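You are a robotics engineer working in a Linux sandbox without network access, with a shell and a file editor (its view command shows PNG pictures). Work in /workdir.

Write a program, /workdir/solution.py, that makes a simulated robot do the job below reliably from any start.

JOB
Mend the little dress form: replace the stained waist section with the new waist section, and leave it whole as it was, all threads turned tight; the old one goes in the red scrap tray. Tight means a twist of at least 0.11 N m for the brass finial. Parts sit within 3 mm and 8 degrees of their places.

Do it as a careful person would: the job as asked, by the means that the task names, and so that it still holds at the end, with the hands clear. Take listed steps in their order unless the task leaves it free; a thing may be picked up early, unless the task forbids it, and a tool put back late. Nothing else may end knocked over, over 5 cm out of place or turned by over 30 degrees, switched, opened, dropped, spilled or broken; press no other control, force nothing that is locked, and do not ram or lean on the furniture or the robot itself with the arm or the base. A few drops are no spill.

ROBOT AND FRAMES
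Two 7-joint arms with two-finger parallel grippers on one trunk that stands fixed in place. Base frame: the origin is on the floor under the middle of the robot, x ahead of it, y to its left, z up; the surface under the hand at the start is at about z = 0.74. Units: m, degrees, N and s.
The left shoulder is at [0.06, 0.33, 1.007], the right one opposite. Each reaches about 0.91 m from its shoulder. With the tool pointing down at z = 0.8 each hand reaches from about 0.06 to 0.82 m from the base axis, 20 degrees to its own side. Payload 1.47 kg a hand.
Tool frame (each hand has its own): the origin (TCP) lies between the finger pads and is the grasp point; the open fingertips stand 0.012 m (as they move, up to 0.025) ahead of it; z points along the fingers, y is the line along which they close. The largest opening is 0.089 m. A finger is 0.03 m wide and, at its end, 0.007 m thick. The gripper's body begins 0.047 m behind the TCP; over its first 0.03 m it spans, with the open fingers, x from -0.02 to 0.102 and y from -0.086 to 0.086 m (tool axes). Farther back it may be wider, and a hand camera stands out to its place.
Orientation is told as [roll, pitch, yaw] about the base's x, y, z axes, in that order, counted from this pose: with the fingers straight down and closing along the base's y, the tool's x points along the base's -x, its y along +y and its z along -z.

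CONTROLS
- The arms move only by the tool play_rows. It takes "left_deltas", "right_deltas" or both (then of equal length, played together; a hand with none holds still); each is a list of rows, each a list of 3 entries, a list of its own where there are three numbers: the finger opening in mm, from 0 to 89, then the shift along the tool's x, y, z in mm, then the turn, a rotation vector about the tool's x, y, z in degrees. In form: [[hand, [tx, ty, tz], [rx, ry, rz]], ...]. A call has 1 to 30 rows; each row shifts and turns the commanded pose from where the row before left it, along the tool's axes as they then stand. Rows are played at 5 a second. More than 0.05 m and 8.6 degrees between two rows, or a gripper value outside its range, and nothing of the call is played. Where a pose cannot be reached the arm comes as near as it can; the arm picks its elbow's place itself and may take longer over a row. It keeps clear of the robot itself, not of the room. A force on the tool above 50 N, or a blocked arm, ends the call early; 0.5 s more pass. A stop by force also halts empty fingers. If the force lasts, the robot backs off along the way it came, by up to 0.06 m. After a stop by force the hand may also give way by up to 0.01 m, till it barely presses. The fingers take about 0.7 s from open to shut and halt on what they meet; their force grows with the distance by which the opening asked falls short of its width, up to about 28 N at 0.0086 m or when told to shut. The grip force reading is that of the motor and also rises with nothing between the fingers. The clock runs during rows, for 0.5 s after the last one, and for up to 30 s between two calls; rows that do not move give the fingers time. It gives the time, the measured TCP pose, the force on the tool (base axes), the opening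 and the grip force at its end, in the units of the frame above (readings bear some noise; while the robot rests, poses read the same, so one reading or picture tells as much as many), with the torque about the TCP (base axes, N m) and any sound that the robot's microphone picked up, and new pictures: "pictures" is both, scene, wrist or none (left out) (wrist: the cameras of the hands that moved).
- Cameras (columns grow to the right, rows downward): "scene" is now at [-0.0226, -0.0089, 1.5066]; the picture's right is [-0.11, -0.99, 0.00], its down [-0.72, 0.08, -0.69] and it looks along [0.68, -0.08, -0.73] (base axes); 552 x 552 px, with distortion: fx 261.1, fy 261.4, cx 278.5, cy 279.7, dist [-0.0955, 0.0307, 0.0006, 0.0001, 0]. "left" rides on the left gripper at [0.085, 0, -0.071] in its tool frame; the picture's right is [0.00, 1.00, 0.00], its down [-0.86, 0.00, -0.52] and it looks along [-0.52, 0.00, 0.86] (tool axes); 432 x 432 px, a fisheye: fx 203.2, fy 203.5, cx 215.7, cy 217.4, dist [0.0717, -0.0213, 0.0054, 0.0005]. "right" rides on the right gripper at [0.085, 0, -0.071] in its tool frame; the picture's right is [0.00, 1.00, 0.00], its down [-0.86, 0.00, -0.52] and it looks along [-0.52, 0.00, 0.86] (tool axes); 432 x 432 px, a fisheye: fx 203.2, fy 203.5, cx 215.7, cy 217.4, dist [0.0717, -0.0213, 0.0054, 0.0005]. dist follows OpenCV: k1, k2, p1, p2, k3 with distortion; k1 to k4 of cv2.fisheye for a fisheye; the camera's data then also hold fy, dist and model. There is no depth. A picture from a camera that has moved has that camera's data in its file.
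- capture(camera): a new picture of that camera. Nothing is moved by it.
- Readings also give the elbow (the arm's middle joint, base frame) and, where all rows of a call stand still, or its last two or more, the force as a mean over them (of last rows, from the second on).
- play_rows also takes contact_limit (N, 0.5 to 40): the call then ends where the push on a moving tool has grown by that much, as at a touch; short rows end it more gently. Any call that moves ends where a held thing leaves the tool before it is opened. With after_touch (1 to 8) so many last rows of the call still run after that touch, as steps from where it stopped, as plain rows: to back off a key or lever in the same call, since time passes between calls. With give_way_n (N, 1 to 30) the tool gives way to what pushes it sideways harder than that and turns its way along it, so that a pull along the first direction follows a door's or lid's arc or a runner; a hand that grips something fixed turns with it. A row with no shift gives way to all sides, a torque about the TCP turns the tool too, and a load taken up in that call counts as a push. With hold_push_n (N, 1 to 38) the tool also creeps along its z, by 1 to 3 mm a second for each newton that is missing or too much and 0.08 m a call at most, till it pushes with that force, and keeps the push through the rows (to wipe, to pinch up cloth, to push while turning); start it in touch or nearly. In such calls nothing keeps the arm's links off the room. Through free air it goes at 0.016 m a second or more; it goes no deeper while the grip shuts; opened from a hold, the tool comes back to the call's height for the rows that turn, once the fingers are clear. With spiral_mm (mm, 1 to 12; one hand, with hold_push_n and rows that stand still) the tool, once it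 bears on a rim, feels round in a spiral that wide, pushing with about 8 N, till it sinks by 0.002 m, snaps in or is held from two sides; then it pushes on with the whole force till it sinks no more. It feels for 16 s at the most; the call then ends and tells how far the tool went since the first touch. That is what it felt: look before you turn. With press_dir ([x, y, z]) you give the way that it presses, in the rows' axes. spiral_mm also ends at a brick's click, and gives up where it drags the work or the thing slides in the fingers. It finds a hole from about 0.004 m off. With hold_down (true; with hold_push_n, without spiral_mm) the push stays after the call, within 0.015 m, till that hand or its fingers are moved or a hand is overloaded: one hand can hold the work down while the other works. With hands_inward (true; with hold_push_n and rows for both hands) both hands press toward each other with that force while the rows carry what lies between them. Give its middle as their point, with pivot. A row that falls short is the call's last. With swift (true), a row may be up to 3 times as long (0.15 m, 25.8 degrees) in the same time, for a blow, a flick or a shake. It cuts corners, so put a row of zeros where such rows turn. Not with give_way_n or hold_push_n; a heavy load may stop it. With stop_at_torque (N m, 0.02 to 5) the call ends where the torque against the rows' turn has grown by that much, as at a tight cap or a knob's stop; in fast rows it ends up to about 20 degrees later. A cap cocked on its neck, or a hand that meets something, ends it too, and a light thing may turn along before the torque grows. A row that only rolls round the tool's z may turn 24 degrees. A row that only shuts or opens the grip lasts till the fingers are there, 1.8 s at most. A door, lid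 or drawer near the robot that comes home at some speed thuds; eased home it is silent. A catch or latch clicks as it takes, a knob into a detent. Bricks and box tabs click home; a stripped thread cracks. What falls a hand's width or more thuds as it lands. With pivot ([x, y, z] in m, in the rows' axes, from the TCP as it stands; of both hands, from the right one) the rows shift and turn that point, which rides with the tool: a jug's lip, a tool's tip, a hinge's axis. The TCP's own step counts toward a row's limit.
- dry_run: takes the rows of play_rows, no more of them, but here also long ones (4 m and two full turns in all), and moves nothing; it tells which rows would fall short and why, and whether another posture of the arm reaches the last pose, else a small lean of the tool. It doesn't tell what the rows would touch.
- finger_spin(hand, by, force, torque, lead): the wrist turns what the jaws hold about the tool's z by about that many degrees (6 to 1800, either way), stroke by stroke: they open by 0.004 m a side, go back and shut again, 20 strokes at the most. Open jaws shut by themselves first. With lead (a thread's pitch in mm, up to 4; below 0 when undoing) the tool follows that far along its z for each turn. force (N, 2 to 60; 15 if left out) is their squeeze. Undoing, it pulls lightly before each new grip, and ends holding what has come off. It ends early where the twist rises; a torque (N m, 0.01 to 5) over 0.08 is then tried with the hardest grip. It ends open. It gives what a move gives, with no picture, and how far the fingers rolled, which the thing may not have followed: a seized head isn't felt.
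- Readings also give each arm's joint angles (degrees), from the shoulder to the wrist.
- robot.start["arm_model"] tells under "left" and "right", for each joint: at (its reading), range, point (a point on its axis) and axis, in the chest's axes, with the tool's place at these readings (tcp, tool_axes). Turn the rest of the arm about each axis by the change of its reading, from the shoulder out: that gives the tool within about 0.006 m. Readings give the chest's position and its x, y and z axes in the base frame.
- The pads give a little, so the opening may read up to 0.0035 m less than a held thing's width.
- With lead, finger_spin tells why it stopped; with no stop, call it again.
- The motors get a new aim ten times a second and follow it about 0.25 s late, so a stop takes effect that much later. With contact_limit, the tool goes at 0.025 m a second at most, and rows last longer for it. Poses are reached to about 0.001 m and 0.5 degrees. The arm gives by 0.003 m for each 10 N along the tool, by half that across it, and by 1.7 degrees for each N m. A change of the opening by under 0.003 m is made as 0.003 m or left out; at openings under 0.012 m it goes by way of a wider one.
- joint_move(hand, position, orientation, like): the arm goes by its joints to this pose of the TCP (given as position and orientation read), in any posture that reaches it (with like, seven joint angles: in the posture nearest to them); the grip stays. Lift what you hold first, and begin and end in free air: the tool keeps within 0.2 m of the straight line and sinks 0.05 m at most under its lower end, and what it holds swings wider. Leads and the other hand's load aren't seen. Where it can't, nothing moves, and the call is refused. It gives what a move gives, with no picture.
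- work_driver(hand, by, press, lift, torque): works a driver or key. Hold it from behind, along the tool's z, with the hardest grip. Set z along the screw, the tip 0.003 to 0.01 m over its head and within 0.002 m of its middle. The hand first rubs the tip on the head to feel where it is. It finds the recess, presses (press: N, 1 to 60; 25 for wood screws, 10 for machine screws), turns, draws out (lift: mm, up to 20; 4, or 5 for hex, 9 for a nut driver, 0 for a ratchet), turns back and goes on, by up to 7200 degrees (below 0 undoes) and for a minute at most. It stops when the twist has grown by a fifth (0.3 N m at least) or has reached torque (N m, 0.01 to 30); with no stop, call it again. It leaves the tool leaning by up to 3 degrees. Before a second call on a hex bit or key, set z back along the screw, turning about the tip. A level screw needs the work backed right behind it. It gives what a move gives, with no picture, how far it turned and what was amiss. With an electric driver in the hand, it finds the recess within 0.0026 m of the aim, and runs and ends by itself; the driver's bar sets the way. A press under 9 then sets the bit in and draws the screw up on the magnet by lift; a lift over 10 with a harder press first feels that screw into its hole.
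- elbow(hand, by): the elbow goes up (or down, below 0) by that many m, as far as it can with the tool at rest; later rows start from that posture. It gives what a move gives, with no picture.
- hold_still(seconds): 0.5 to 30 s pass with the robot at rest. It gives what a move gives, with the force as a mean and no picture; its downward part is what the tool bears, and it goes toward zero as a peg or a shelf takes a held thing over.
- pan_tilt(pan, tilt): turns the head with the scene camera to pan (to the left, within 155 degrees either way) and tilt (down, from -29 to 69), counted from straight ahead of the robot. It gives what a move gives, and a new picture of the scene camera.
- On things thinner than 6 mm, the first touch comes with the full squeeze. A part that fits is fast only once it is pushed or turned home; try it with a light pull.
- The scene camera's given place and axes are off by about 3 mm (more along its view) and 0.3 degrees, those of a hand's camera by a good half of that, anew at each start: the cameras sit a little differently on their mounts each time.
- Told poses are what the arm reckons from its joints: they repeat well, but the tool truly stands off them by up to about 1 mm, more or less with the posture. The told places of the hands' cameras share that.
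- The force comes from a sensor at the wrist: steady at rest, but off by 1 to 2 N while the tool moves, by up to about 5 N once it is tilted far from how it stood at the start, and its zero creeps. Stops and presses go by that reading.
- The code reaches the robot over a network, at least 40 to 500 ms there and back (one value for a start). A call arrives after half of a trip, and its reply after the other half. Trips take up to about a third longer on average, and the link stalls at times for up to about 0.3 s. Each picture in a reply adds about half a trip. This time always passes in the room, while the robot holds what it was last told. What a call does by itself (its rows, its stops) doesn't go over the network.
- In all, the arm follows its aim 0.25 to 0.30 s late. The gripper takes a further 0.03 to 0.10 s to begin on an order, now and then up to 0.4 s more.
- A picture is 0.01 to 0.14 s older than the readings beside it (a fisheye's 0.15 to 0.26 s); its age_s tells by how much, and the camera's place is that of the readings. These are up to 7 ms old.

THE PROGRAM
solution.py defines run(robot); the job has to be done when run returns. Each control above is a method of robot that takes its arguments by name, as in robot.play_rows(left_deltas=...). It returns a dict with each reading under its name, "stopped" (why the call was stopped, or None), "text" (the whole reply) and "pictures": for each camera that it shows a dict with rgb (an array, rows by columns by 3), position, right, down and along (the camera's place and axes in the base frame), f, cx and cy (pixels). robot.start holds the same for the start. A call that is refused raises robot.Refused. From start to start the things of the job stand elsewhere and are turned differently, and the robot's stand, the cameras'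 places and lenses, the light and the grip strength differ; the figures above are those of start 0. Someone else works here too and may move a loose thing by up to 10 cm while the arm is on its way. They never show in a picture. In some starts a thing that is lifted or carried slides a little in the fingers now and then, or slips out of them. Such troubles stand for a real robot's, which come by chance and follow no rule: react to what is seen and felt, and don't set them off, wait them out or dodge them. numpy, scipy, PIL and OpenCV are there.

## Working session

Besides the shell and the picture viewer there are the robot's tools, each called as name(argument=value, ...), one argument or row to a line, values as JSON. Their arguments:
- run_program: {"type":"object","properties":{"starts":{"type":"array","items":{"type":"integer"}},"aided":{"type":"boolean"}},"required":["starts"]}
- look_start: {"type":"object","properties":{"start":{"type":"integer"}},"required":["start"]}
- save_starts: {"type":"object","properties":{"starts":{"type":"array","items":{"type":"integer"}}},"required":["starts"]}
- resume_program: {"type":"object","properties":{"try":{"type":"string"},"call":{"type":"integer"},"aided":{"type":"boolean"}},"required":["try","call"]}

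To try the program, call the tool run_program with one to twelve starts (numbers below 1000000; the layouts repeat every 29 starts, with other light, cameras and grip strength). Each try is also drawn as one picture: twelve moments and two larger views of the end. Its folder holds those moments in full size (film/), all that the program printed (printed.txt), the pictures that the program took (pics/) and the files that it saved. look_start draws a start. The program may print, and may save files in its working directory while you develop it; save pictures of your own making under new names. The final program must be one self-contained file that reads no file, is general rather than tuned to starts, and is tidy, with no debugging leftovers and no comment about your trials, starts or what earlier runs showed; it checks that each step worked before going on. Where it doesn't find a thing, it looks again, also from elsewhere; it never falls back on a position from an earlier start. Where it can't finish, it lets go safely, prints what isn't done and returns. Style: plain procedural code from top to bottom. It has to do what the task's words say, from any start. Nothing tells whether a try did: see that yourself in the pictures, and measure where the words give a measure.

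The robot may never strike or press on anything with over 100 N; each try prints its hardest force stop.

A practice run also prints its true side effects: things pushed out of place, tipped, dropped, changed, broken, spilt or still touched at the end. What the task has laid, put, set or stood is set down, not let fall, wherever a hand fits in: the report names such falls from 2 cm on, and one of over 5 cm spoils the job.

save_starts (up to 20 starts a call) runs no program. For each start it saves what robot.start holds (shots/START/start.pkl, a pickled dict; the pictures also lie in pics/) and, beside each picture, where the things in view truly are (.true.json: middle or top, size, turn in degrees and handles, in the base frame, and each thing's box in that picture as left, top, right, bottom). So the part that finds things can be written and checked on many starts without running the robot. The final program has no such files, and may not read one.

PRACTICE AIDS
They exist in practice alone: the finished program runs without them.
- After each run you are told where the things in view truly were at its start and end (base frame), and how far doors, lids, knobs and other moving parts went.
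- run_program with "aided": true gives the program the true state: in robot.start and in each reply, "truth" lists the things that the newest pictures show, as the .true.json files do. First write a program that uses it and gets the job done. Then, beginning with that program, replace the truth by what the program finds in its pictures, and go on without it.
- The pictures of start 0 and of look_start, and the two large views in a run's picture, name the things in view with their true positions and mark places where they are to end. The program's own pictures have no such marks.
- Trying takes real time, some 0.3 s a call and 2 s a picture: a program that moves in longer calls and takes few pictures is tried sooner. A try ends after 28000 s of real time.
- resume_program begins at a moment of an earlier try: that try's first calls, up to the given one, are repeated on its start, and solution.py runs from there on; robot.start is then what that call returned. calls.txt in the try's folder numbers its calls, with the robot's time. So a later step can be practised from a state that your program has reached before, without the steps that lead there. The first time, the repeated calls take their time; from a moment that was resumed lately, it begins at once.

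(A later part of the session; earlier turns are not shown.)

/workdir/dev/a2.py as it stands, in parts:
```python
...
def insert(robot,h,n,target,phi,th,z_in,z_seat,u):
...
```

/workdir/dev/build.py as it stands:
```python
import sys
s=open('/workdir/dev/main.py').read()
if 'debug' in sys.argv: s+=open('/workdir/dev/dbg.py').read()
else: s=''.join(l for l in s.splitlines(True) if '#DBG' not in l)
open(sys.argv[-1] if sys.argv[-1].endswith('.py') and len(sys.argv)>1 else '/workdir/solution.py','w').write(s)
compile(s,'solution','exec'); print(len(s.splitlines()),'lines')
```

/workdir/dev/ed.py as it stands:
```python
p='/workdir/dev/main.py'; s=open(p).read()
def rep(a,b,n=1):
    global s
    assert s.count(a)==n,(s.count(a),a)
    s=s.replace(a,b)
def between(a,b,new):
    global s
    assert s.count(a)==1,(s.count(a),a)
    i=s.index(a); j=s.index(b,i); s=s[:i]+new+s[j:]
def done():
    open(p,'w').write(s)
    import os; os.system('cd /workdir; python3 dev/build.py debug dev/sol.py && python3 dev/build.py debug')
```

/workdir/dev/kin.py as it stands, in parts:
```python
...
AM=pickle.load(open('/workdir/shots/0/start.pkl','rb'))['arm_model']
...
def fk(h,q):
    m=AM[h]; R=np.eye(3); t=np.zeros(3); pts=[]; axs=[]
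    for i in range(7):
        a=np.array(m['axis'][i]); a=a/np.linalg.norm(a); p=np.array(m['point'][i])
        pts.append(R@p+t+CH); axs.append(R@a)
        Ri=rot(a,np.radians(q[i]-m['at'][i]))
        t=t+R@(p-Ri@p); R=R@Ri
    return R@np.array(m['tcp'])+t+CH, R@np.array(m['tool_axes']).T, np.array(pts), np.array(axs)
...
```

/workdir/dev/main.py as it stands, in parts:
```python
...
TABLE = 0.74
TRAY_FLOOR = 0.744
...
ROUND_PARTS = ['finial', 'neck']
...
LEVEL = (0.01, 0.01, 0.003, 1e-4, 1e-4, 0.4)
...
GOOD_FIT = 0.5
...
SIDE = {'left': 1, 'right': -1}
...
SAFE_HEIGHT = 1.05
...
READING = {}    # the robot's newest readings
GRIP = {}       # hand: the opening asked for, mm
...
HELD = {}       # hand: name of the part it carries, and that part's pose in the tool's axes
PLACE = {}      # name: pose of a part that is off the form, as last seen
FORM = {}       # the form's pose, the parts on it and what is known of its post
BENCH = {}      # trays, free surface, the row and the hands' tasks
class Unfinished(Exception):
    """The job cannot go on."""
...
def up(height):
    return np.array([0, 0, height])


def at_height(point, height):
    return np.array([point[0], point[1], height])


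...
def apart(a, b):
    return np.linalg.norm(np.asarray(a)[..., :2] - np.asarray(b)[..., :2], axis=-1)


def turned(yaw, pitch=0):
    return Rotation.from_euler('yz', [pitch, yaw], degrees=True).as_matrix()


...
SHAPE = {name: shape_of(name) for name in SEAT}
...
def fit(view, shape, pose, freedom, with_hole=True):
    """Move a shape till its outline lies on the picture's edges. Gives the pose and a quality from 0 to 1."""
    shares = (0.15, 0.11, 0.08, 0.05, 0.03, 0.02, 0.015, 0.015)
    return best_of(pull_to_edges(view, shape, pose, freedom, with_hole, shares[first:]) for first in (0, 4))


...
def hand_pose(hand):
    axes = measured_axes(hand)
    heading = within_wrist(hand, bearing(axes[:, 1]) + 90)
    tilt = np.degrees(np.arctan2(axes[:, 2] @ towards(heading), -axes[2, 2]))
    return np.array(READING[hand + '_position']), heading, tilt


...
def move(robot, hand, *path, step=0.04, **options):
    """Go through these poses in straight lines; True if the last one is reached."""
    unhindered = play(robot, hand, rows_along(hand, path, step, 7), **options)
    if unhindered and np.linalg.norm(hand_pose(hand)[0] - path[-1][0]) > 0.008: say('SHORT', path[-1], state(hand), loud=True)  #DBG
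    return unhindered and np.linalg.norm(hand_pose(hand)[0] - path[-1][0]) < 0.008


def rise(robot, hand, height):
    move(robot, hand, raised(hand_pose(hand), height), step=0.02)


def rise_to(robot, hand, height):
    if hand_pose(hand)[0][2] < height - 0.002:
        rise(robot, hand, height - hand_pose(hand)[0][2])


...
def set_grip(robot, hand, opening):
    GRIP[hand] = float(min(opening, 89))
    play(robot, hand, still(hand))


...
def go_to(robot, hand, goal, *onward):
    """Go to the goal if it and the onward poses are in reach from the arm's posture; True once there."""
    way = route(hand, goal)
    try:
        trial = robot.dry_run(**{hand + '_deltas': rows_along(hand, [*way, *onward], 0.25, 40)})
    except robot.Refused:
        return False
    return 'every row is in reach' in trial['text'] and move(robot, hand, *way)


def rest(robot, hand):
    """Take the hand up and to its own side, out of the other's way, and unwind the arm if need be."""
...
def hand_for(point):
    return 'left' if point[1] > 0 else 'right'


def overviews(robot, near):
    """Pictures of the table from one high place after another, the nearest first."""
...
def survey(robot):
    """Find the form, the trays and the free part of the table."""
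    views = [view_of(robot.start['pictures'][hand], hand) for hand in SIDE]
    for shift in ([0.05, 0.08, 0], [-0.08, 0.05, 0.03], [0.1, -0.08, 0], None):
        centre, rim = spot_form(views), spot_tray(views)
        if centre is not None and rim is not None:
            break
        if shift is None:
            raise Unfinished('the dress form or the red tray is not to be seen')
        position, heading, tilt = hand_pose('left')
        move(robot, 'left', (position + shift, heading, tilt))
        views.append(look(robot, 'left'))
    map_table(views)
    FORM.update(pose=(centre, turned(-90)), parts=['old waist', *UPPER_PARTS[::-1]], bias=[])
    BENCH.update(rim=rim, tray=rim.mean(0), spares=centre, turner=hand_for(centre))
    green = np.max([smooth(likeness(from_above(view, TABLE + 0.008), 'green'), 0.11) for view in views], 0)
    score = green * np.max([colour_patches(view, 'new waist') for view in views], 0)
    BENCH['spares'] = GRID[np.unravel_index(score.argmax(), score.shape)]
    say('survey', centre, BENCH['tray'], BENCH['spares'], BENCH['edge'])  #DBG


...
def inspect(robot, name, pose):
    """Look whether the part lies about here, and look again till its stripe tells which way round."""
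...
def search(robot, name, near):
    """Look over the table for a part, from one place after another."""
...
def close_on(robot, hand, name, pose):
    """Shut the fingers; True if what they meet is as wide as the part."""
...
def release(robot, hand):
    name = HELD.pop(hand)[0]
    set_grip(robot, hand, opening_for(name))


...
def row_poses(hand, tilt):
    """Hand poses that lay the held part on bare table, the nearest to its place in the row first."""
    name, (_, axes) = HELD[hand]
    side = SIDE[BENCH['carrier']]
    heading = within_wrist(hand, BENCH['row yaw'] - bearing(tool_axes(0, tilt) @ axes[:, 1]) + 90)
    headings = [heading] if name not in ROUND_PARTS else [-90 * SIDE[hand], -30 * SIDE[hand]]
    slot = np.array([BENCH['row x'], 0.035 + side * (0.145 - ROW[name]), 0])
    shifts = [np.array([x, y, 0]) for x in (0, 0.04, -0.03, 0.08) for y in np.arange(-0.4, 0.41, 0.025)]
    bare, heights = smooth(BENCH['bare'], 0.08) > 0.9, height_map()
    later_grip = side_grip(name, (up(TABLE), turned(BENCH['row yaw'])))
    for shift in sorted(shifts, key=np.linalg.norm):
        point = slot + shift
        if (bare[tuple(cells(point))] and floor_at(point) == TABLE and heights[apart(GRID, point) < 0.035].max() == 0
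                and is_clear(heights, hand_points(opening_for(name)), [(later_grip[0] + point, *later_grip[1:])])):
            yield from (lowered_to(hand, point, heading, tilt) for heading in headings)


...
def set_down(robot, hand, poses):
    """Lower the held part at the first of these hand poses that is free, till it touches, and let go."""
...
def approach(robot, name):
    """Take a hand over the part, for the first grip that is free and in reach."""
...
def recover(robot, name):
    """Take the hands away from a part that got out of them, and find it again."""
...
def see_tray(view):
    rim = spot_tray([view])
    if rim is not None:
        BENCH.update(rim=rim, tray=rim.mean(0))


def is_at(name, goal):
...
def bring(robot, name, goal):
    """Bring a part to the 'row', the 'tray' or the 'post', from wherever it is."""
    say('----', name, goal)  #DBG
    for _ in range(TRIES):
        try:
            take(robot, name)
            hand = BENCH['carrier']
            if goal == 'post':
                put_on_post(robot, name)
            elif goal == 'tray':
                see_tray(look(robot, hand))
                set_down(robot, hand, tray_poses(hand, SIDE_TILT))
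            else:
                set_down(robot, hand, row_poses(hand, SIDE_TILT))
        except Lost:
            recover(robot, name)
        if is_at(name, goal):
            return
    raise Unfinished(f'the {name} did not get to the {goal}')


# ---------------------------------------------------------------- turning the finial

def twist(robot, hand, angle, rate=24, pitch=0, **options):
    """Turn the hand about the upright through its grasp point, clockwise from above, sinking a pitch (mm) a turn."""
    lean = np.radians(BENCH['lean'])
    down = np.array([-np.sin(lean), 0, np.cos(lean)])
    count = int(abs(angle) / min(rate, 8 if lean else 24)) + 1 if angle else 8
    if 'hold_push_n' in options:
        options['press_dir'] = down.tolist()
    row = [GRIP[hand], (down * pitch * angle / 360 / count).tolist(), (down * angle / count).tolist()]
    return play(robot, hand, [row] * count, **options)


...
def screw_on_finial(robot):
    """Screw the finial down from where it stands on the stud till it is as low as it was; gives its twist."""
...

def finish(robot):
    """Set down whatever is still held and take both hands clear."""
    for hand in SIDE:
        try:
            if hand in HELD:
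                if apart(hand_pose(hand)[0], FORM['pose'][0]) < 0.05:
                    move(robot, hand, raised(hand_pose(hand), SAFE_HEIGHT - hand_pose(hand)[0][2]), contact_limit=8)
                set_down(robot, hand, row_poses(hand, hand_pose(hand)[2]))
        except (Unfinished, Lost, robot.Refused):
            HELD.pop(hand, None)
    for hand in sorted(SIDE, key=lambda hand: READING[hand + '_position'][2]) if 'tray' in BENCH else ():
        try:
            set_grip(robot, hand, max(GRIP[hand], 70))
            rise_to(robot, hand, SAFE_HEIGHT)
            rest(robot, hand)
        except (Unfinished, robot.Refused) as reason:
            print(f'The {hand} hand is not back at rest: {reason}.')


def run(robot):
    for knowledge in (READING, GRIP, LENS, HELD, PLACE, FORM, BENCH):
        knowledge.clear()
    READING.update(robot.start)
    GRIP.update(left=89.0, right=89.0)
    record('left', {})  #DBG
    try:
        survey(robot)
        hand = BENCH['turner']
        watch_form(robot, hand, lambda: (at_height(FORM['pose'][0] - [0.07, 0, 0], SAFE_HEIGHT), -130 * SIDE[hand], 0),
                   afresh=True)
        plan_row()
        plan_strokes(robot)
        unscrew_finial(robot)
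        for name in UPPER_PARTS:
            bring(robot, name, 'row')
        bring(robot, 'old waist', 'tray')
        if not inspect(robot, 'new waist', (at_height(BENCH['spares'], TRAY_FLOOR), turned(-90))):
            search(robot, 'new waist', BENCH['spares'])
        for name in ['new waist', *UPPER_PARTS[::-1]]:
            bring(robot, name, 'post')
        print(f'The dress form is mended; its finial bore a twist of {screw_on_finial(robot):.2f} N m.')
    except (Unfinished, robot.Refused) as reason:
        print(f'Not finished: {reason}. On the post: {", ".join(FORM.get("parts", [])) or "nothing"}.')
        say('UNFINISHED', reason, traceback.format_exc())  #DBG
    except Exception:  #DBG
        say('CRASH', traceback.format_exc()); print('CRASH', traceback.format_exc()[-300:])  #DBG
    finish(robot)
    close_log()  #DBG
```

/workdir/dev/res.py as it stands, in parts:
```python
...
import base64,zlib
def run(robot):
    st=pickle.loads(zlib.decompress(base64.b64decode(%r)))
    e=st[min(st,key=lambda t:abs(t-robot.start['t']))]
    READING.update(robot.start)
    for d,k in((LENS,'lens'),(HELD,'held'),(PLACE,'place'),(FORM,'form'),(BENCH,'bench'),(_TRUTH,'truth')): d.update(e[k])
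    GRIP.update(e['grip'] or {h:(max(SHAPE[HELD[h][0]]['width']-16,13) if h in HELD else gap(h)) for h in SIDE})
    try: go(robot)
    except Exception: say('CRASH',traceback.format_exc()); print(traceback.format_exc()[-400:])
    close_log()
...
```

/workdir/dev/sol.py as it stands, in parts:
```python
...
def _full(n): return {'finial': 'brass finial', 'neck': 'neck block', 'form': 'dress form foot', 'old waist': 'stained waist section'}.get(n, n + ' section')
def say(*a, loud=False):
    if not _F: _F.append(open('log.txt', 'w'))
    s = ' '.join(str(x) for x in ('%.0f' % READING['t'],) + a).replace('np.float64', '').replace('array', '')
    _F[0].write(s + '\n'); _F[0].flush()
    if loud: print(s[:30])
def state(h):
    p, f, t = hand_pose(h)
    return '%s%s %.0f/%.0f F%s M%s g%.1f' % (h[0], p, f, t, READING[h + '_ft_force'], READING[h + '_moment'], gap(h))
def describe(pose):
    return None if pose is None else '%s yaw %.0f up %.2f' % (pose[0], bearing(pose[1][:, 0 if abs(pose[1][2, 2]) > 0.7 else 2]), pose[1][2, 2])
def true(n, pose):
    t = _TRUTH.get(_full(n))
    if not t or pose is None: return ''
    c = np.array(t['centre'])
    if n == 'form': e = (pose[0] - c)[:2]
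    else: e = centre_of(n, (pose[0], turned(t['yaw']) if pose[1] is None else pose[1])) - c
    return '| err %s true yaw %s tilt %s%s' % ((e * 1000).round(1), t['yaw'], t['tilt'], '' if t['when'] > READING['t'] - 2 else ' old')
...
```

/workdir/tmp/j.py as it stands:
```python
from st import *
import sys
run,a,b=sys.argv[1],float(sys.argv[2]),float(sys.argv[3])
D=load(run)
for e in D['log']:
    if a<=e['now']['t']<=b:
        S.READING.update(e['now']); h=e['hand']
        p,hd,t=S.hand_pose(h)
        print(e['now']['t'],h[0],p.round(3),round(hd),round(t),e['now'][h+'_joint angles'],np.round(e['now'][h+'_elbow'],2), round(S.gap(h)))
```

```bash
cd /workdir/dev; cat > e7.py <<'E'
from ed import *
rep("count = int(abs(angle) / min(rate, 8 if lean else 24)) + 1 if angle else 8","count = int(np.ceil(abs(angle) / min(rate, 8 if lean else 24))) or 8")
rep('''    raise Unfinished(f'the {name} did not get to the {goal}')
''','''    raise Unfinished(f'the {name} did not get to the {goal}')


def check_tray(robot):
    """Look whether the old waist still lies in the red tray, and bring it back if not."""
    for view in overviews(robot, BENCH['tray']):
        see_tray(view)
        pose, quality = fit(view, SHAPE['old waist'], PLACE['old waist'], LEVEL)
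        say('tray check', describe(pose), 'q%.2f' % quality, true('old waist', pose))  #DBG
        if quality > GOOD_FIT and is_at('old waist', 'tray'):
            return
    search(robot, 'old waist', BENCH['tray'])
    if not is_at('old waist', 'tray'):
        bring(robot, 'old waist', 'tray')
''')
rep('''        print(f'The dress form is mended; its finial bore a twist of {screw_on_finial(robot):.2f} N m.')''',
'''        borne = screw_on_finial(robot)
        check_tray(robot)
        print(f'The dress form is mended; its finial bore a twist of {borne:.2f} N m.')''')
done()
E
python3 e7.py; cd ..; grep -n -E "^[0-9]+ (----|follow|lens)" runs/024_start28/log.txt | head -40 | cut -c1-100
cat > dev/x2.py <<'E'

def go(robot):
    for name in ('chest', 'shoulder', 'new waist'):
        if name == 'new waist':
            inspect(robot, 'new waist', (at_height(BENCH['spares'], TRAY_FLOOR), turned(-90)))
        p, a = PLACE[name]
        PLACE[name] = p + up(0.022), a @ turned(0, 180)
        say('==== FLIP', name)
        hand, grip, tilt_after = approach(robot, name)
        move(robot, hand, grip, step=0.005, contact_limit=3)
        close_on(robot, hand, name, PLACE.pop(name))
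        rise(robot, hand, 0.04)
        try:
            set_down(robot, hand, row_poses(hand, tilt_after))
        except Lost:
            say('lost')
        t = _TRUTH[_full(name)]
        print(name, 'flipped', t['centre'], t['yaw'], t['tilt'])
        say('==== RESTORE', name)
        try:
            recover(robot, name)
            bring(robot, name, 'row')
        except Unfinished as reason:
            print(reason)
        t = _TRUTH[_full(name)]
        print(name, 'restored', t['centre'], t['yaw'], t['tilt'], describe(PLACE.get(name)))
E
```

```text
1329 lines
1329 lines
23:128 ---- finial row
28:154 lens shift [-0.0005  0.      0.    ]
30:166 follow finial [0.3682 0.4553 0.7394] yaw -88 up 1.00 q0.89 | err [-0.7  1.2 -0.6] true yaw -5
31:166 ---- neck row
38:195 follow neck [0.3699 0.3859 0.7396] yaw -86 up 1.00 q0.80 | err [-0.1  1.9 -0.4] true yaw -89.
39:195 ---- shoulder row
46:226 follow shoulder [0.369  0.3004 0.738 ] yaw -90 up 1.00 q0.91 | err [-0.4  1.4 -2. ] true yaw 
47:226 lens [-0.4993 -0.9221 -1.6843]
48:226 ---- chest row
56:257 follow chest [0.373  0.1898 0.7394] yaw -90 up 1.00 q0.90 | err [-0.7  0.8 -0.6] true yaw -90
57:257 lens [-0.4995 -1.0906 -1.9911]
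58:257 ---- bust row
66:289 follow bust [0.3732 0.0836 0.7405] yaw -90 up 1.00 q0.98 | err [-0.1  1.6  0.6] true yaw -90.
67:289 lens [-0.5002 -1.0308 -1.8819]
68:289 ---- rib row
76:317 follow rib [ 0.3714 -0.0136  0.7401] yaw -90 up 1.00 q0.97 | err [-0.2  1.4  0.1] true yaw -9
77:317 lens [-0.5001 -1.0395 -1.8976]
78:317 ---- old waist tray
86:348 follow old waist [ 0.5399 -0.1486  0.7451] yaw -124 up 1.00 q0.90 | err [1.2 2.2 1.1] true ya
88:357 ---- new waist post
90:368 follow new waist [0.6003 0.1989 0.7428] yaw -101 up 1.00 q0.92 | err [-1.4  0.8 -1.2] true ya
92:370 follow new waist [0.6002 0.1988 0.7428] yaw -100 up 1.00 q0.91 | err [-1.5  0.7 -1.2] true ya
93:374 follow new waist [0.6002 0.1991 0.7423] yaw -100 up 1.00 q0.89 | err [-1.6  1.1 -1.7] true ya
96:390 follow new waist [0.4482 0.1653 0.7387] yaw -90 up 1.00 q0.91 | err [-1.5  0.3 -1.3] true yaw
99:410 follow new waist [0.4492 0.1674 0.7373] yaw -91 up 1.00 q0.87 | err [-0.5  2.4 -2.7] true yaw
101:412 follow new waist [0.4491 0.1668 0.7397] yaw -90 up 1.00 q0.91 | err [-0.6  1.8 -0.3] true ya
102:416 follow new waist [0.4496 0.1663 0.7405] yaw -90 up 1.00 q0.88 | err [-0.1  1.4  0.5] true ya
114:473 ---- rib post
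116:476 follow rib [ 0.3719 -0.0138  0.7401] yaw -90 up 1.00 q0.96 | err [0.2 1.3 0.2] true yaw -90.
117:480 follow rib [ 0.3721 -0.0139  0.7396] yaw -90 up 1.00 q0.95 | err [ 0.4  1.1 -0.3] true yaw -
126:507 ---- bust post
128:510 follow bust [0.3732 0.0835 0.74  ] yaw -90 up 1.00 q0.98 | err [-0.1  1.5  0.1] true yaw -90
129:515 follow bust [0.3734 0.0836 0.7399] yaw -90 up 1.00 q0.94 | err [ 0.1  1.6 -0.1] true yaw -90
138:536 ---- chest post
140:539 follow chest [0.3732 0.1896 0.7401] yaw -90 up 1.00 q0.92 | err [-0.5  0.6  0.1] true yaw -9
141:543 follow chest [0.3732 0.1896 0.7404] yaw -90 up 1.00 q0.91 | err [-0.5  0.6  0.4] true yaw -9
150:567 ---- shoulder post
152:571 follow shoulder [0.3687 0.3005 0.7396] yaw -90 up 1.00 q0.90 | err [-0.7  1.5 -0.4] true yaw
153:575 follow shoulder [0.3693 0.3006 0.7407] yaw -90 up 1.00 q0.86 | err [-0.1  1.6  0.7] true yaw
162:596 ---- neck post
```

```bash
cd /workdir; python3 dev/res.py dev/x2.py 024_start28:348
```

```text
024_start28 t 348.2 call ['232', '348.2', 's', 'play_rows']
```

resume_program(
  try="024_start28",
  call=232,
  aided=true,
)

```text
start 28: the program ran to its end; ended at 348 s after 0 calls; force stops 0; side effects: none; picture: runs/029_start28/film.png
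truly, at the start (base frame, m): dress form foot middle [0.576, 0.02, 0.86], turned -98.0 degrees; seat section middle [0.578, 0.02, 0.806], turned -98.0 degrees; hip section middle [0.578, 0.02, 0.828], turned -98.0 degrees; new waist section middle [0.602, 0.198, 0.755], turned -101.0 degrees; rib section middle [0.573, 0.021, 0.872], turned -98.0 degrees; bust section middle [0.571, 0.021, 0.894], turned -98.0 degrees; chest section middle [0.572, 0.021, 0.916], turned -98.0 degrees; shoulder section middle [0.576, 0.02, 0.938], turned -98.0 degrees; neck block middle [0.576, 0.02, 0.959], turned -98.0 degrees; brass finial middle [0.576, 0.02, 0.986], turned -98.0 degrees; stained waist section middle [0.576, 0.02, 0.85], turned -98.0 degrees; red scrap tray top [0.541, -0.151, 0.744], turned -87.0 degrees
truly, at the end (base frame, m): dress form foot middle [0.576, 0.02, 0.86], turned -97.0 degrees; seat section middle [0.578, 0.02, 0.806], turned -97.0 degrees; hip section middle [0.578, 0.02, 0.828], turned -97.0 degrees; new waist section middle [0.602, 0.198, 0.755], turned -101.0 degrees; rib section middle [0.369, -0.015, 0.751], turned -90.0 degrees; bust section middle [0.369, 0.082, 0.751], turned -90.0 degrees; chest section middle [0.37, 0.189, 0.751], turned -90.0 degrees; shoulder section middle [0.37, 0.299, 0.751], turned -90.0 degrees; neck block middle [0.37, 0.384, 0.75], turned -89.0 degrees; brass finial middle [0.369, 0.454, 0.757], turned -58.0 degrees; stained waist section middle [0.539, -0.151, 0.755], turned -124.0 degrees; red scrap tray top [0.542, -0.15, 0.744], turned -87.0 degrees; red scrap tray middle [0.542, -0.15, 0.752], turned -87.0 degrees; folded blue t-shirt middle [0.755, -0.37, 0.771], turned -89.0 degrees; folded blue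 t-shirt middle [0.765, -0.366, 0.75], turned -91.0 degrees; green spares tray middle [0.602, 0.198, 0.746], turned -101.0 degrees
ast):
  File "solution.py", line 1364, in run
    try: go(robot)
         ~~^^^^^^^
  File "solution.py", line 1338, in go
    hand, grip, tilt_after = approach(robot, name)
                             ~~~~~~~~^^^^^^^^^^^^^
  File "solution.py", line 914, in approach
    raise Unfinished(f'the {name} lies where no hand can take it')
<run_path>.Unfinished: the chest lies where no hand can take it
```

```bash
cd /workdir; sed -i "s/for name in ('chest', 'shoulder', 'new waist'):/for name in [{226: 'shoulder', 317: 'rib'}[round(robot.start['t'])]]:/" dev/x2.py; python3 dev/res.py dev/x2.py 024_start28:226 024_start28:317
```

```text
024_start28 t 226.3 call ['152', '226.3', 's', 'play_rows']
024_start28 t 316.7 call ['211', '316.7', 's', 'play_rows']
```

resume_program(
  try="024_start28",
  call=211,
  aided=true,
)

```text
start 28: the program ran to its end; ended at 359 s after 47 calls; force stops 0; side effects: form rib is still touched; form bust is still touched; picture: runs/030_start28/film.png
truly, at the start (base frame, m): dress form foot middle [0.576, 0.02, 0.86], turned -98.0 degrees; seat section middle [0.578, 0.02, 0.806], turned -98.0 degrees; hip section middle [0.578, 0.02, 0.828], turned -98.0 degrees; new waist section middle [0.602, 0.198, 0.755], turned -101.0 degrees; rib section middle [0.573, 0.021, 0.872], turned -98.0 degrees; bust section middle [0.571, 0.021, 0.894], turned -98.0 degrees; chest section middle [0.572, 0.021, 0.916], turned -98.0 degrees; shoulder section middle [0.576, 0.02, 0.938], turned -98.0 degrees; neck block middle [0.576, 0.02, 0.959], turned -98.0 degrees; brass finial middle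 [0.576, 0.02, 0.986], turned -98.0 degrees; stained waist section middle [0.576, 0.02, 0.85], turned -98.0 degrees; red scrap tray top [0.541, -0.151, 0.744], turned -87.0 degrees
truly, at the end (base frame, m): dress form foot middle [0.576, 0.02, 0.86], turned -97.0 degrees; seat section middle [0.578, 0.02, 0.806], turned -97.0 degrees; hip section middle [0.578, 0.02, 0.828], turned -97.0 degrees; new waist section middle [0.602, 0.198, 0.755], turned -101.0 degrees; rib section middle [0.367, -0.388, 0.819], turned 96.0 degrees; bust section middle [0.346, -0.115, 0.752], turned -89.0 degrees; chest section middle [0.37, 0.189, 0.751], turned -90.0 degrees; shoulder section middle [0.37, 0.299, 0.751], turned -90.0 degrees; neck block middle [0.37, 0.384, 0.75], turned -89.0 degrees; brass finial middle [0.369, 0.454, 0.757], turned -58.0 degrees; stained waist section middle [0.576, 0.02, 0.85], turned -97.0 degrees; red scrap tray top [0.541, -0.151, 0.744], turned -87.0 degrees; red scrap tray middle [0.541, -0.151, 0.752], turned -87.0 degrees; folded blue t-shirt middle [0.755, -0.37, 0.771], turned -89.0 degrees; folded blue t-shirt middle [0.765, -0.366, 0.75], turned -91.0 degrees
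t):
  File "solution.py", line 1364, in run
    try: go(robot)
         ~~^^^^^^^
  File "solution.py", line 1343, in go
    set_down(robot, hand, row_poses(hand, tilt_after))
    ~~~~~~~~^^^^^^^^^^^^^^^^^^^^^^^^^^^^^^^^^^^^^^^^^^
  File "solution.py", line 876, in set_down
    raise Unfinished(f'there is no room to set the {name} down')
<run_path>.Unfinished: there is no room to set the rib down
```

resume_program(
  try="024_start28",
  call=152,
  aided=true,
)

```text
start 28: the program ran to its end; ended at 310 s after 47 calls; force stops 0; side effects: none; picture: runs/031_start28/film.png
truly, at the start (base frame, m): dress form foot middle [0.576, 0.02, 0.86], turned -98.0 degrees; seat section middle [0.578, 0.02, 0.806], turned -98.0 degrees; hip section middle [0.578, 0.02, 0.828], turned -98.0 degrees; new waist section middle [0.602, 0.198, 0.755], turned -101.0 degrees; rib section middle [0.573, 0.021, 0.872], turned -98.0 degrees; bust section middle [0.571, 0.021, 0.894], turned -98.0 degrees; chest section middle [0.572, 0.021, 0.916], turned -98.0 degrees; shoulder section middle [0.576, 0.02, 0.938], turned -98.0 degrees; neck block middle [0.576, 0.02, 0.959], turned -98.0 degrees; brass finial middle [0.576, 0.02, 0.986], turned -98.0 degrees; stained waist section middle [0.576, 0.02, 0.85], turned -98.0 degrees; red scrap tray top [0.541, -0.151, 0.744], turned -87.0 degrees
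truly, at the end (base frame, m): dress form foot middle [0.576, 0.02, 0.86], turned -97.0 degrees; seat section middle [0.578, 0.02, 0.806], turned -97.0 degrees; hip section middle [0.578, 0.02, 0.828], turned -97.0 degrees; new waist section middle [0.602, 0.198, 0.755], turned -101.0 degrees; rib section middle [0.573, 0.021, 0.872], turned -97.0 degrees; bust section middle [0.571, 0.021, 0.894], turned -97.0 degrees; chest section middle [0.572, 0.021, 0.916], turned -97.0 degrees; shoulder section middle [0.447, 0.274, 0.751], turned -86.0 degrees; neck block middle [0.37, 0.384, 0.75], turned -89.0 degrees; brass finial middle [0.369, 0.454, 0.757], turned -58.0 degrees; stained waist section middle [0.576, 0.02, 0.85], turned -97.0 degrees; red scrap tray top [0.541, -0.151, 0.744], turned -87.0 degrees; green spares tray middle [0.602, 0.198, 0.746], turned -101.0 degrees; pressing cloth middle [0.57, 0.441, 0.756], its own corners [[0.523, 0.546, 0.741], [0.51, 0.4, 0.74], [0.628, 0.387, 0.741], [0.639, 0.536, 0.741]], 30% lying open; mending basket middle [0.795, 0.415, 0.767], turned -90.0 degrees
shoulder flipped [0.447, 0.263, 0.751] 78.0 180
252 RECOVER shoulder [0.4497 0
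294 RECOVER shoulder [0.4496 0
shoulder restored [0.447, 0.274, 0.751] -86.0 0 [0.4479 0.273  0.7386] yaw -86 up 1.00
```

```bash
cd /workdir; cut -c1-220 runs/030_start28/log.txt | head -30; cut -c1-200 runs/031_start28/log.txt; cd tmp; python3 j.py 030_start28 317 360 | cut -c1-150 | head -30
```

```text
317 ==== FLIP rib
324 take rib right (([ 0.3692, -0.0157,  0.7698]), (-89.83110862491435), -40) 78
328 grip rib r[ 0.3691 -0.0163  0.7698] -90/-40 F[0.4, -0.3, -0.1] M[0.09, -0.02, 0.02] g52.1
334    TEXT stopped in row 17 (right hand): the arm was blocked (forearm on something outside); the commanded pose is now the measured one []
336    TEXT stopped in row 1 (right hand): the arm was blocked (forearm on something outside); the commanded pose is now the measured one []
337    TEXT stopped in row 1 (right hand): the arm was blocked (forearm on something outside); the commanded pose is now the measured one []
338    TEXT stopped in row 1 (right hand): the arm was blocked (forearm on something outside); the commanded pose is now the measured one []
339    TEXT stopped in row 2 (right hand): the arm was blocked (forearm on something outside); the commanded pose is now the measured one []
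340    TEXT stopped in row 1 (right hand): the arm was blocked (forearm on something outside); the commanded pose is now the measured one []
342    TEXT stopped in row 2 (right hand): the arm was blocked (forearm on something outside); the commanded pose is now the measured one []
343    TEXT stopped in row 2 (right hand): the arm was blocked (forearm on something outside); the commanded pose is now the measured one []
344    TEXT stopped in row 2 (right hand): the arm was blocked (forearm on something outside); the commanded pose is now the measured one []
346    TEXT stopped in row 2 (right hand): the arm was blocked (forearm on something outside); the commanded pose is now the measured one []
347    TEXT stopped in row 2 (right hand): the arm was blocked (forearm on something outside); the commanded pose is now the measured one []
348    TEXT stopped in row 2 (right hand): the arm was blocked (forearm on something outside); the commanded pose is now the measured one []
349    TEXT stopped in row 2 (right hand): the arm was blocked (forearm on something outside); the commanded pose is now the measured one []
350    TEXT stopped in row 2 (right hand): the arm was blocked (forearm on something outside); the commanded pose is now the measured one []
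352    TEXT stopped in row 2 (right hand): the arm was blocked (forearm on something outside); the commanded pose is now the measured one []
353    TEXT stopped in row 2 (right hand): the arm was blocked (forearm on something outside); the commanded pose is now the measured one []
354    TEXT stopped in row 2 (right hand): the arm was blocked (forearm on something outside); the commanded pose is now the measured one []
355    TEXT stopped in row 2 (right hand): the arm was blocked (forearm on something outside); the commanded pose is now the measured one []
356    TEXT stopped in row 2 (right hand): the arm was blocked (forearm on something outside); the commanded pose is now the measured one []
358    TEXT stopped in row 2 (right hand): the arm was blocked (forearm on something outside); the commanded pose is now the measured one []
359    TEXT stopped in row 2 (right hand): the arm was blocked (forearm on something outside); the commanded pose is now the measured one []
359 CRASH Traceback (most recent call last):
  File "solution.py", line 1364, in run
    try: go(robot)
         ~~^^^^^^^
  File "solution.py", line 1343, in go
    set_down(robot, hand, row_poses(hand, tilt_after))
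226 ==== FLIP shoulder
235 take shoulder left (([0.3698, 0.301 , 0.7698]), (-89.96486025551911), -40) 78
239 grip shoulder l[0.3702 0.3005 0.7705] -90/-40 F[0.0, -0.2, 0.3] M[-0.05, 0.01, -0.01] g44.8
248 down shoulder 2.8 l[0.4504 0.2686 0.7757] -90/78 F[0.5, 0.5, 0.7] M[0.05, 0.01, -0.11] g44.8
252 follow shoulder [0.4483 0.263  0.7596] yaw 78 up -1.00 q0.00 | err [ 1.8 -0.1 -2.4] true yaw 78.0 tilt 180
252 lost
252 ==== RESTORE shoulder
252 RECOVER shoulder [0.4497 0.2678 0.8364]
261 search shoulder [('[0.4533 0.2607 0.7398] yaw -102 up 1.00', (0.78)), ('[0.6089 0.2077 0.7442] yaw 97 up 1.00', (0.46)), ('[0.6423 0.6359 0.7405] yaw -179 up 1.00', (0.36)), ('[0.5657 0.6368 0.740
268 inspect shoulder [0.4474 0.2616 0.7589] yaw 78 up -1.00 q0.74 1 | err [ 1.  -1.5 -3.1] true yaw 78.0 tilt 180
268 ---- shoulder row
273 take shoulder left (([0.4481, 0.2627, 0.7698]), (-101.66530988092825), -40) 78
274 follow shoulder [0.4491 0.267  0.7617] yaw 78 up -1.00 q0.78 | err [ 2.7  3.9 -0.3] true yaw 78.0 tilt 180
276 take shoulder left (([0.4498, 0.2681, 0.7698]), (-101.63082294552311), -40) 78
276 follow shoulder [0.4489 0.2666 0.7621] yaw 78 up -1.00 q0.84 | err [2.5 3.4 0.1] true yaw 78.0 tilt 180
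280 follow shoulder [0.4485 0.2659 0.7617] yaw 79 up -1.00 q0.66 | err [ 2.1  2.8 -0.3] true yaw 78.0 tilt 180
281 grip shoulder l[0.4498 0.268  0.77  ] -102/-40 F[0.0, -0.3, 0.7] M[-0.03, 0.06, 0.02] g46.0
290 down shoulder 2.8 l[0.4497 0.2664 0.7758] -90/78 F[0.5, 0.2, 0.5] M[0.05, 0.05, -0.1] g46.0
294 follow shoulder [0.449  0.2736 0.7378] yaw -86 up 1.00 q0.00 | err [ 2.6 -0.4 -2.2] true yaw -86.0 tilt 0
294 RECOVER shoulder [0.4496 0.2662 0.8362]
303 search shoulder [('[0.4485 0.2719 0.7389] yaw -87 up 1.00', (0.84)), ('[0.6075 0.2077 0.7441] yaw 64 up 1.00', (0.44)), ('[0.6522 0.6384 0.7402] yaw -165 up 1.00', (0.36)), ('[0.5916 0.6358 0.7401
310 inspect shoulder [0.4479 0.273  0.7386] yaw -86 up 1.00 q0.88 1 | err [ 1.5 -1.  -1.4] true yaw -86.0 tilt 0
310 END
323.6 r [ 0.369 -0.016  0.83 ] -90 -40 [-31.7, 41.3, 67.3, 122.5, 176.5, -20.7, -64.0] [ 0.26 -0.4   1.21] 78
326.8 r [ 0.369 -0.016  0.77 ] -90 -40 [-27.9, 49.4, 64.8, 124.0, 154.6, -14.6, -46.5] [ 0.29 -0.4   1.18] 78
328.1 r [ 0.369 -0.016  0.77 ] -90 -40 [-27.9, 49.3, 64.9, 124.0, 154.6, -14.6, -46.5] [ 0.29 -0.4   1.18] 52
329.3 r [ 0.369 -0.016  0.81 ] -90 -40 [-32.9, 47.5, 73.6, 124.8, 150.7, -19.5, -38.7] [ 0.28 -0.41  1.19] 52
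334.2 r [ 0.373 -0.185  0.812] -90 73 [51.7, 66.4, -1.9, 84.6, 142.6, -95.1, -18.0] [ 0.24 -0.1   1.08] 52
335.6 r [ 0.353 -0.188  0.818] -90 75 [53.1, 64.5, -1.6, 89.4, 143.8, -95.0, -14.1] [ 0.23 -0.1   1.09] 52
336.7 r [ 0.366 -0.195  0.817] -89 74 [51.9, 64.5, -1.7, 89.0, 142.0, -94.2, -15.5] [ 0.24 -0.1   1.09] 52
337.9 r [ 0.353 -0.205  0.817] -90 75 [52.3, 62.8, -1.5, 93.7, 142.8, -92.4, -13.2] [ 0.23 -0.11  1.09] 52
339.2 r [ 0.364 -0.216  0.814] -89 74 [50.6, 62.4, -1.6, 94.5, 141.0, -91.0, -14.7] [ 0.24 -0.11  1.1 ] 52
340.4 r [ 0.353 -0.23   0.815] -89 74 [51.0, 60.6, -1.9, 99.5, 141.3, -88.8, -11.8] [ 0.24 -0.11  1.1 ] 52
341.7 r [ 0.363 -0.24   0.814] -89 74 [49.5, 60.5, -2.0, 99.7, 139.7, -88.1, -13.6] [ 0.24 -0.12  1.11] 52
343.0 r [ 0.355 -0.253  0.814] -89 74 [49.7, 59.1, -2.4, 103.5, 139.8, -86.2, -11.0] [ 0.24 -0.12  1.11] 52
344.2 r [ 0.366 -0.26   0.814] -89 74 [48.3, 59.0, -2.6, 103.4, 138.2, -85.5, -12.5] [ 0.25 -0.12  1.11] 52
345.5 r [ 0.356 -0.274  0.814] -89 75 [48.6, 57.7, -3.1, 107.5, 138.2, -83.6, -9.9] [ 0.24 -0.12  1.12] 52
346.8 r [ 0.367 -0.286  0.812] -89 74 [46.8, 57.6, -3.4, 107.7, 136.3, -82.5, -11.3] [ 0.25 -0.13  1.12] 52
348.1 r [ 0.359 -0.297  0.813] -89 74 [47.0, 56.6, -3.7, 111.0, 136.2, -81.0, -9.3] [ 0.25 -0.13  1.12] 52
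349.2 r [ 0.374 -0.296  0.813] -88 74 [45.8, 57.3, -3.7, 108.6, 134.7, -81.6, -11.5] [ 0.25 -0.13  1.12] 52
350.5 r [ 0.376 -0.308  0.812] -89 74 [44.7, 56.9, -4.3, 109.8, 133.8, -80.4, -11.2] [ 0.26 -0.14  1.12] 52
351.7 r [ 0.365 -0.322  0.813] -89 74 [45.2, 55.7, -4.8, 113.9, 133.7, -78.6, -8.5] [ 0.25 -0.14  1.13] 52
352.9 r [ 0.378 -0.322  0.814] -89 74 [43.7, 56.4, -5.0, 111.2, 132.8, -79.4, -10.5] [ 0.26 -0.14  1.13] 52
354.1 r [ 0.38  -0.336  0.813] -89 74 [42.9, 55.8, -5.6, 113.3, 131.3, -77.8, -10.2] [ 0.26 -0.15  1.13] 52
355.4 r [ 0.366 -0.348  0.813] -89 75 [43.5, 54.7, -6.0, 117.5, 131.3, -76.0, -7.4] [ 0.26 -0.15  1.13] 52
356.4 r [ 0.375 -0.348  0.814] -89 74 [42.5, 55.1, -6.0, 115.7, 130.8, -76.5, -8.9] [ 0.26 -0.15  1.13] 52
357.7 r [ 0.379 -0.356  0.813] -89 74 [42.0, 55.0, -6.5, 116.4, 129.5, -75.6, -8.7] [ 0.26 -0.15  1.13] 52
358.9 r [ 0.367 -0.371  0.813] -89 75 [42.2, 54.1, -7.2, 120.4, 129.0, -73.7, -6.1] [ 0.26 -0.16  1.14] 52
```

View /workdir/runs/030_start28/film.png

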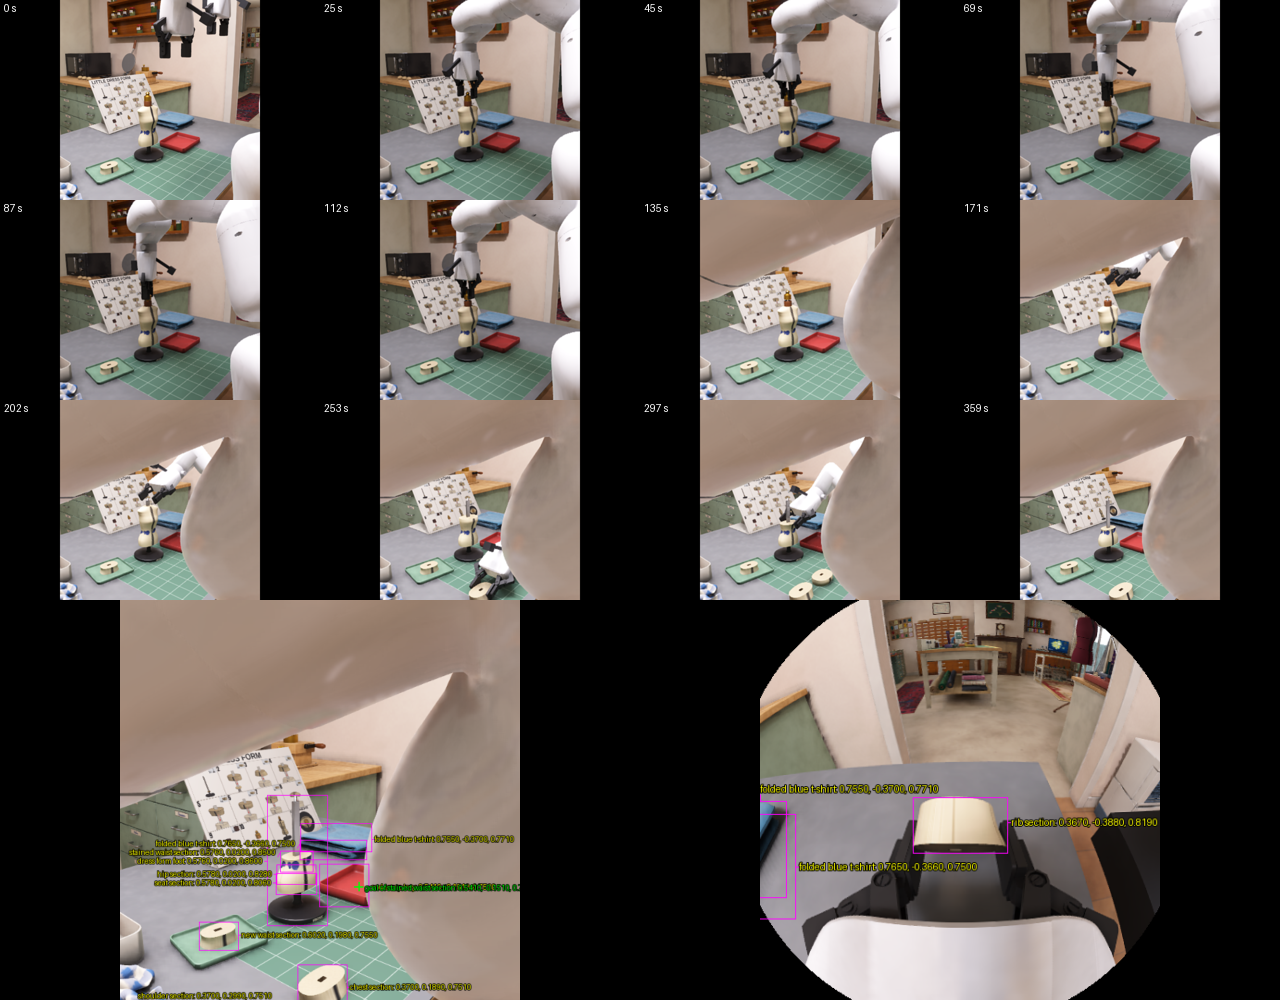

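```bash
cd /workdir/tmp; cat > k.py <<'E'
import sys; sys.path.insert(0,'/workdir/dev')
from kin import *
np.set_printoptions(precision=3,suppress=True)
for h,q in (('right',[51.7, 66.4, -1.9, 84.6, 142.6, -95.1, -18.0]),('right',[42.2, 54.1, -7.2, 120.4, 129.0, -73.7, -6.1]),('left',AM['left']['at'])):
    P,Q,pts,axs=fk(h,q)
    print(P); print('base',pts[3:]); print('tool',(pts[3:]-P)@Q); print('axes',axs[3:]@Q)
E
python3 k.py
```

```text
[ 0.373 -0.185  0.812]
base [[ 0.241 -0.104  1.076]
 [ 0.394  0.073  0.814]
 [ 0.394  0.073  0.814]
 [ 0.371 -0.041  0.855]]
tool [[ 0.232  0.125 -0.155]
 [-0.072 -0.024 -0.247]
 [-0.072 -0.024 -0.247]
 [ 0.     0.    -0.15 ]]
axes [[-0.194  0.772 -0.605]
 [-0.947 -0.308 -0.089]
 [ 0.309 -0.951 -0.   ]
 [ 0.    -0.     1.   ]]
[ 0.367 -0.371  0.813]
base [[ 0.263 -0.155  1.137]
 [ 0.371 -0.113  0.805]
 [ 0.371 -0.113  0.805]
 [ 0.363 -0.227  0.852]]
tool [[ 0.258  0.088 -0.296]
 [-0.076 -0.008 -0.247]
 [-0.076 -0.008 -0.247]
 [ 0.    -0.    -0.15 ]]
axes [[-0.284  0.603 -0.746]
 [-0.954 -0.102  0.281]
 [ 0.106 -0.994 -0.   ]
 [-0.    -0.     1.   ]]
[0.37  0.13  1.137]
base [[0.053 0.399 1.296]
 [0.314 0.181 1.384]
 [0.314 0.181 1.384]
 [0.37  0.13  1.287]]
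tool [[ 0.317  0.27  -0.16 ]
 [ 0.056  0.051 -0.247]
 [ 0.056  0.051 -0.247]
 [ 0.    -0.    -0.15 ]]
axes [[-0.666  0.728  0.159]
 [ 0.741  0.671  0.031]
 [-0.671  0.741  0.   ]
 [-0.     0.    -1.   ]]
```

```bash
cd /workdir/dev; cat > e8.py <<'E'
from ed import *
rep('''    return 'every row is in reach' in trial['text'] and move(robot, hand, *way)
''','''    if 'every row is in reach' not in trial['text']:
        return False
    there = move(robot, hand, *way)
    if READING['stopped']:
        say('KNOCK', READING['stopped'], state(hand), loud=True)  #DBG
        rise(robot, hand, 0.06)
        BENCH['knocks'] += 1
        if BENCH['knocks'] > 2:
            raise Unfinished(f'the {hand} arm keeps meeting something')
    return there
''')
rep('''    headings = [heading] if name not in ROUND_PARTS else [-90 * SIDE[hand], -30 * SIDE[hand]]
''','''    headings = [-90 * SIDE[hand], -30 * SIDE[hand]] if name in ROUND_PARTS or tilt > 70 else [heading]
''')
between('def finish(', 'def run(', '''def let_go(robot, hand):
    """Set down what the hand holds: in the row, or else on whatever is right under it."""
    position, heading, tilt = hand_pose(hand)
    try:
        if apart(position, FORM['pose'][0]) < 0.05:
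            move(robot, hand, (at_height(position, SAFE_HEIGHT), heading, tilt), contact_limit=8)
        set_down(robot, hand, row_poses(hand, tilt))
    except Unfinished:
        position, heading, tilt = hand_pose(hand)
        move(robot, hand, (at_height(position, TABLE), heading, tilt), step=0.005, contact_limit=3)
        release(robot, hand)


def finish(robot):
    """Set down whatever is still held and take both hands clear."""
    for hand in list(HELD):
        try:
            let_go(robot, hand)
        except (Lost, robot.Refused):
            HELD.pop(hand, None)
    for hand in sorted(SIDE, key=lambda hand: READING[hand + '_position'][2]) if 'tray' in BENCH else ():
        try:
            set_grip(robot, hand, max(GRIP[hand], 70))
            rise_to(robot, hand, SAFE_HEIGHT)
            rest(robot, hand)
        except (Unfinished, robot.Refused) as reason:
            print(f'The {hand} hand is not back at rest: {reason}.')


''')
rep("spares=centre, turner=hand_for(centre))","spares=centre, turner=hand_for(centre), knocks=0)")
done()
E
python3 e8.py; cd ..; sed -i "s/^    try: go(robot)/    BENCH.setdefault('knocks',0)\n    try: go(robot)/" dev/res.py; python3 dev/res.py dev/x2.py 024_start28:226 024_start28:317
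```

```text
1348 lines
1348 lines
024_start28 t 226.3 call ['152', '226.3', 's', 'play_rows']
024_start28 t 316.7 call ['211', '316.7', 's', 'play_rows']
```

resume_program(
  try="024_start28",
  call=211,
  aided=true,
)

```text
start 28: the program ran to its end; ended at 358 s after 31 calls; force stops 0; side effects: form rib is still touched; picture: runs/032_start28/film.png
truly, at the start (base frame, m): dress form foot middle [0.576, 0.02, 0.86], turned -98.0 degrees; seat section middle [0.578, 0.02, 0.806], turned -98.0 degrees; hip section middle [0.578, 0.02, 0.828], turned -98.0 degrees; new waist section middle [0.602, 0.198, 0.755], turned -101.0 degrees; rib section middle [0.573, 0.021, 0.872], turned -98.0 degrees; bust section middle [0.571, 0.021, 0.894], turned -98.0 degrees; chest section middle [0.572, 0.021, 0.916], turned -98.0 degrees; shoulder section middle [0.576, 0.02, 0.938], turned -98.0 degrees; neck block middle [0.576, 0.02, 0.959], turned -98.0 degrees; brass finial middle [0.576, 0.02, 0.986], turned -98.0 degrees; stained waist section middle [0.576, 0.02, 0.85], turned -98.0 degrees; red scrap tray top [0.541, -0.151, 0.744], turned -87.0 degrees
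truly, at the end (base frame, m): dress form foot middle [0.576, 0.02, 0.86], turned -97.0 degrees; seat section middle [0.578, 0.02, 0.806], turned -97.0 degrees; hip section middle [0.578, 0.02, 0.828], turned -97.0 degrees; new waist section middle [0.602, 0.198, 0.755], turned -101.0 degrees; rib section middle [0.37, -0.266, 0.855], turned -90.0 degrees; bust section middle [0.369, 0.082, 0.751], turned -90.0 degrees; chest section middle [0.37, 0.189, 0.751], turned -90.0 degrees; shoulder section middle [0.37, 0.299, 0.751], turned -90.0 degrees; neck block middle [0.37, 0.384, 0.75], turned -89.0 degrees; brass finial middle [0.369, 0.454, 0.757], turned -58.0 degrees; stained waist section middle [0.576, 0.02, 0.85], turned -97.0 degrees; red scrap tray top [0.541, -0.151, 0.744], turned -87.0 degrees; red scrap tray middle [0.541, -0.151, 0.752], turned -87.0 degrees; folded blue t-shirt middle [0.755, -0.37, 0.771], turned -89.0 degrees; folded blue t-shirt middle [0.765, -0.366, 0.75], turned -91.0 degrees
t):
  File "solution.py", line 1384, in run
    try: go(robot)
         ~~^^^^^^^
  File "solution.py", line 1362, in go
    set_down(robot, hand, row_poses(hand, tilt_after))
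    ~~~~~~~~^^^^^^^^^^^^^^^^^^^^^^^^^^^^^^^^^^^^^^^^^^
  File "solution.py", line 885, in set_down
    raise Unfinished(f'there is no room to set the {name} down')
<run_path>.Unfinished: there is no room to set the rib down
```

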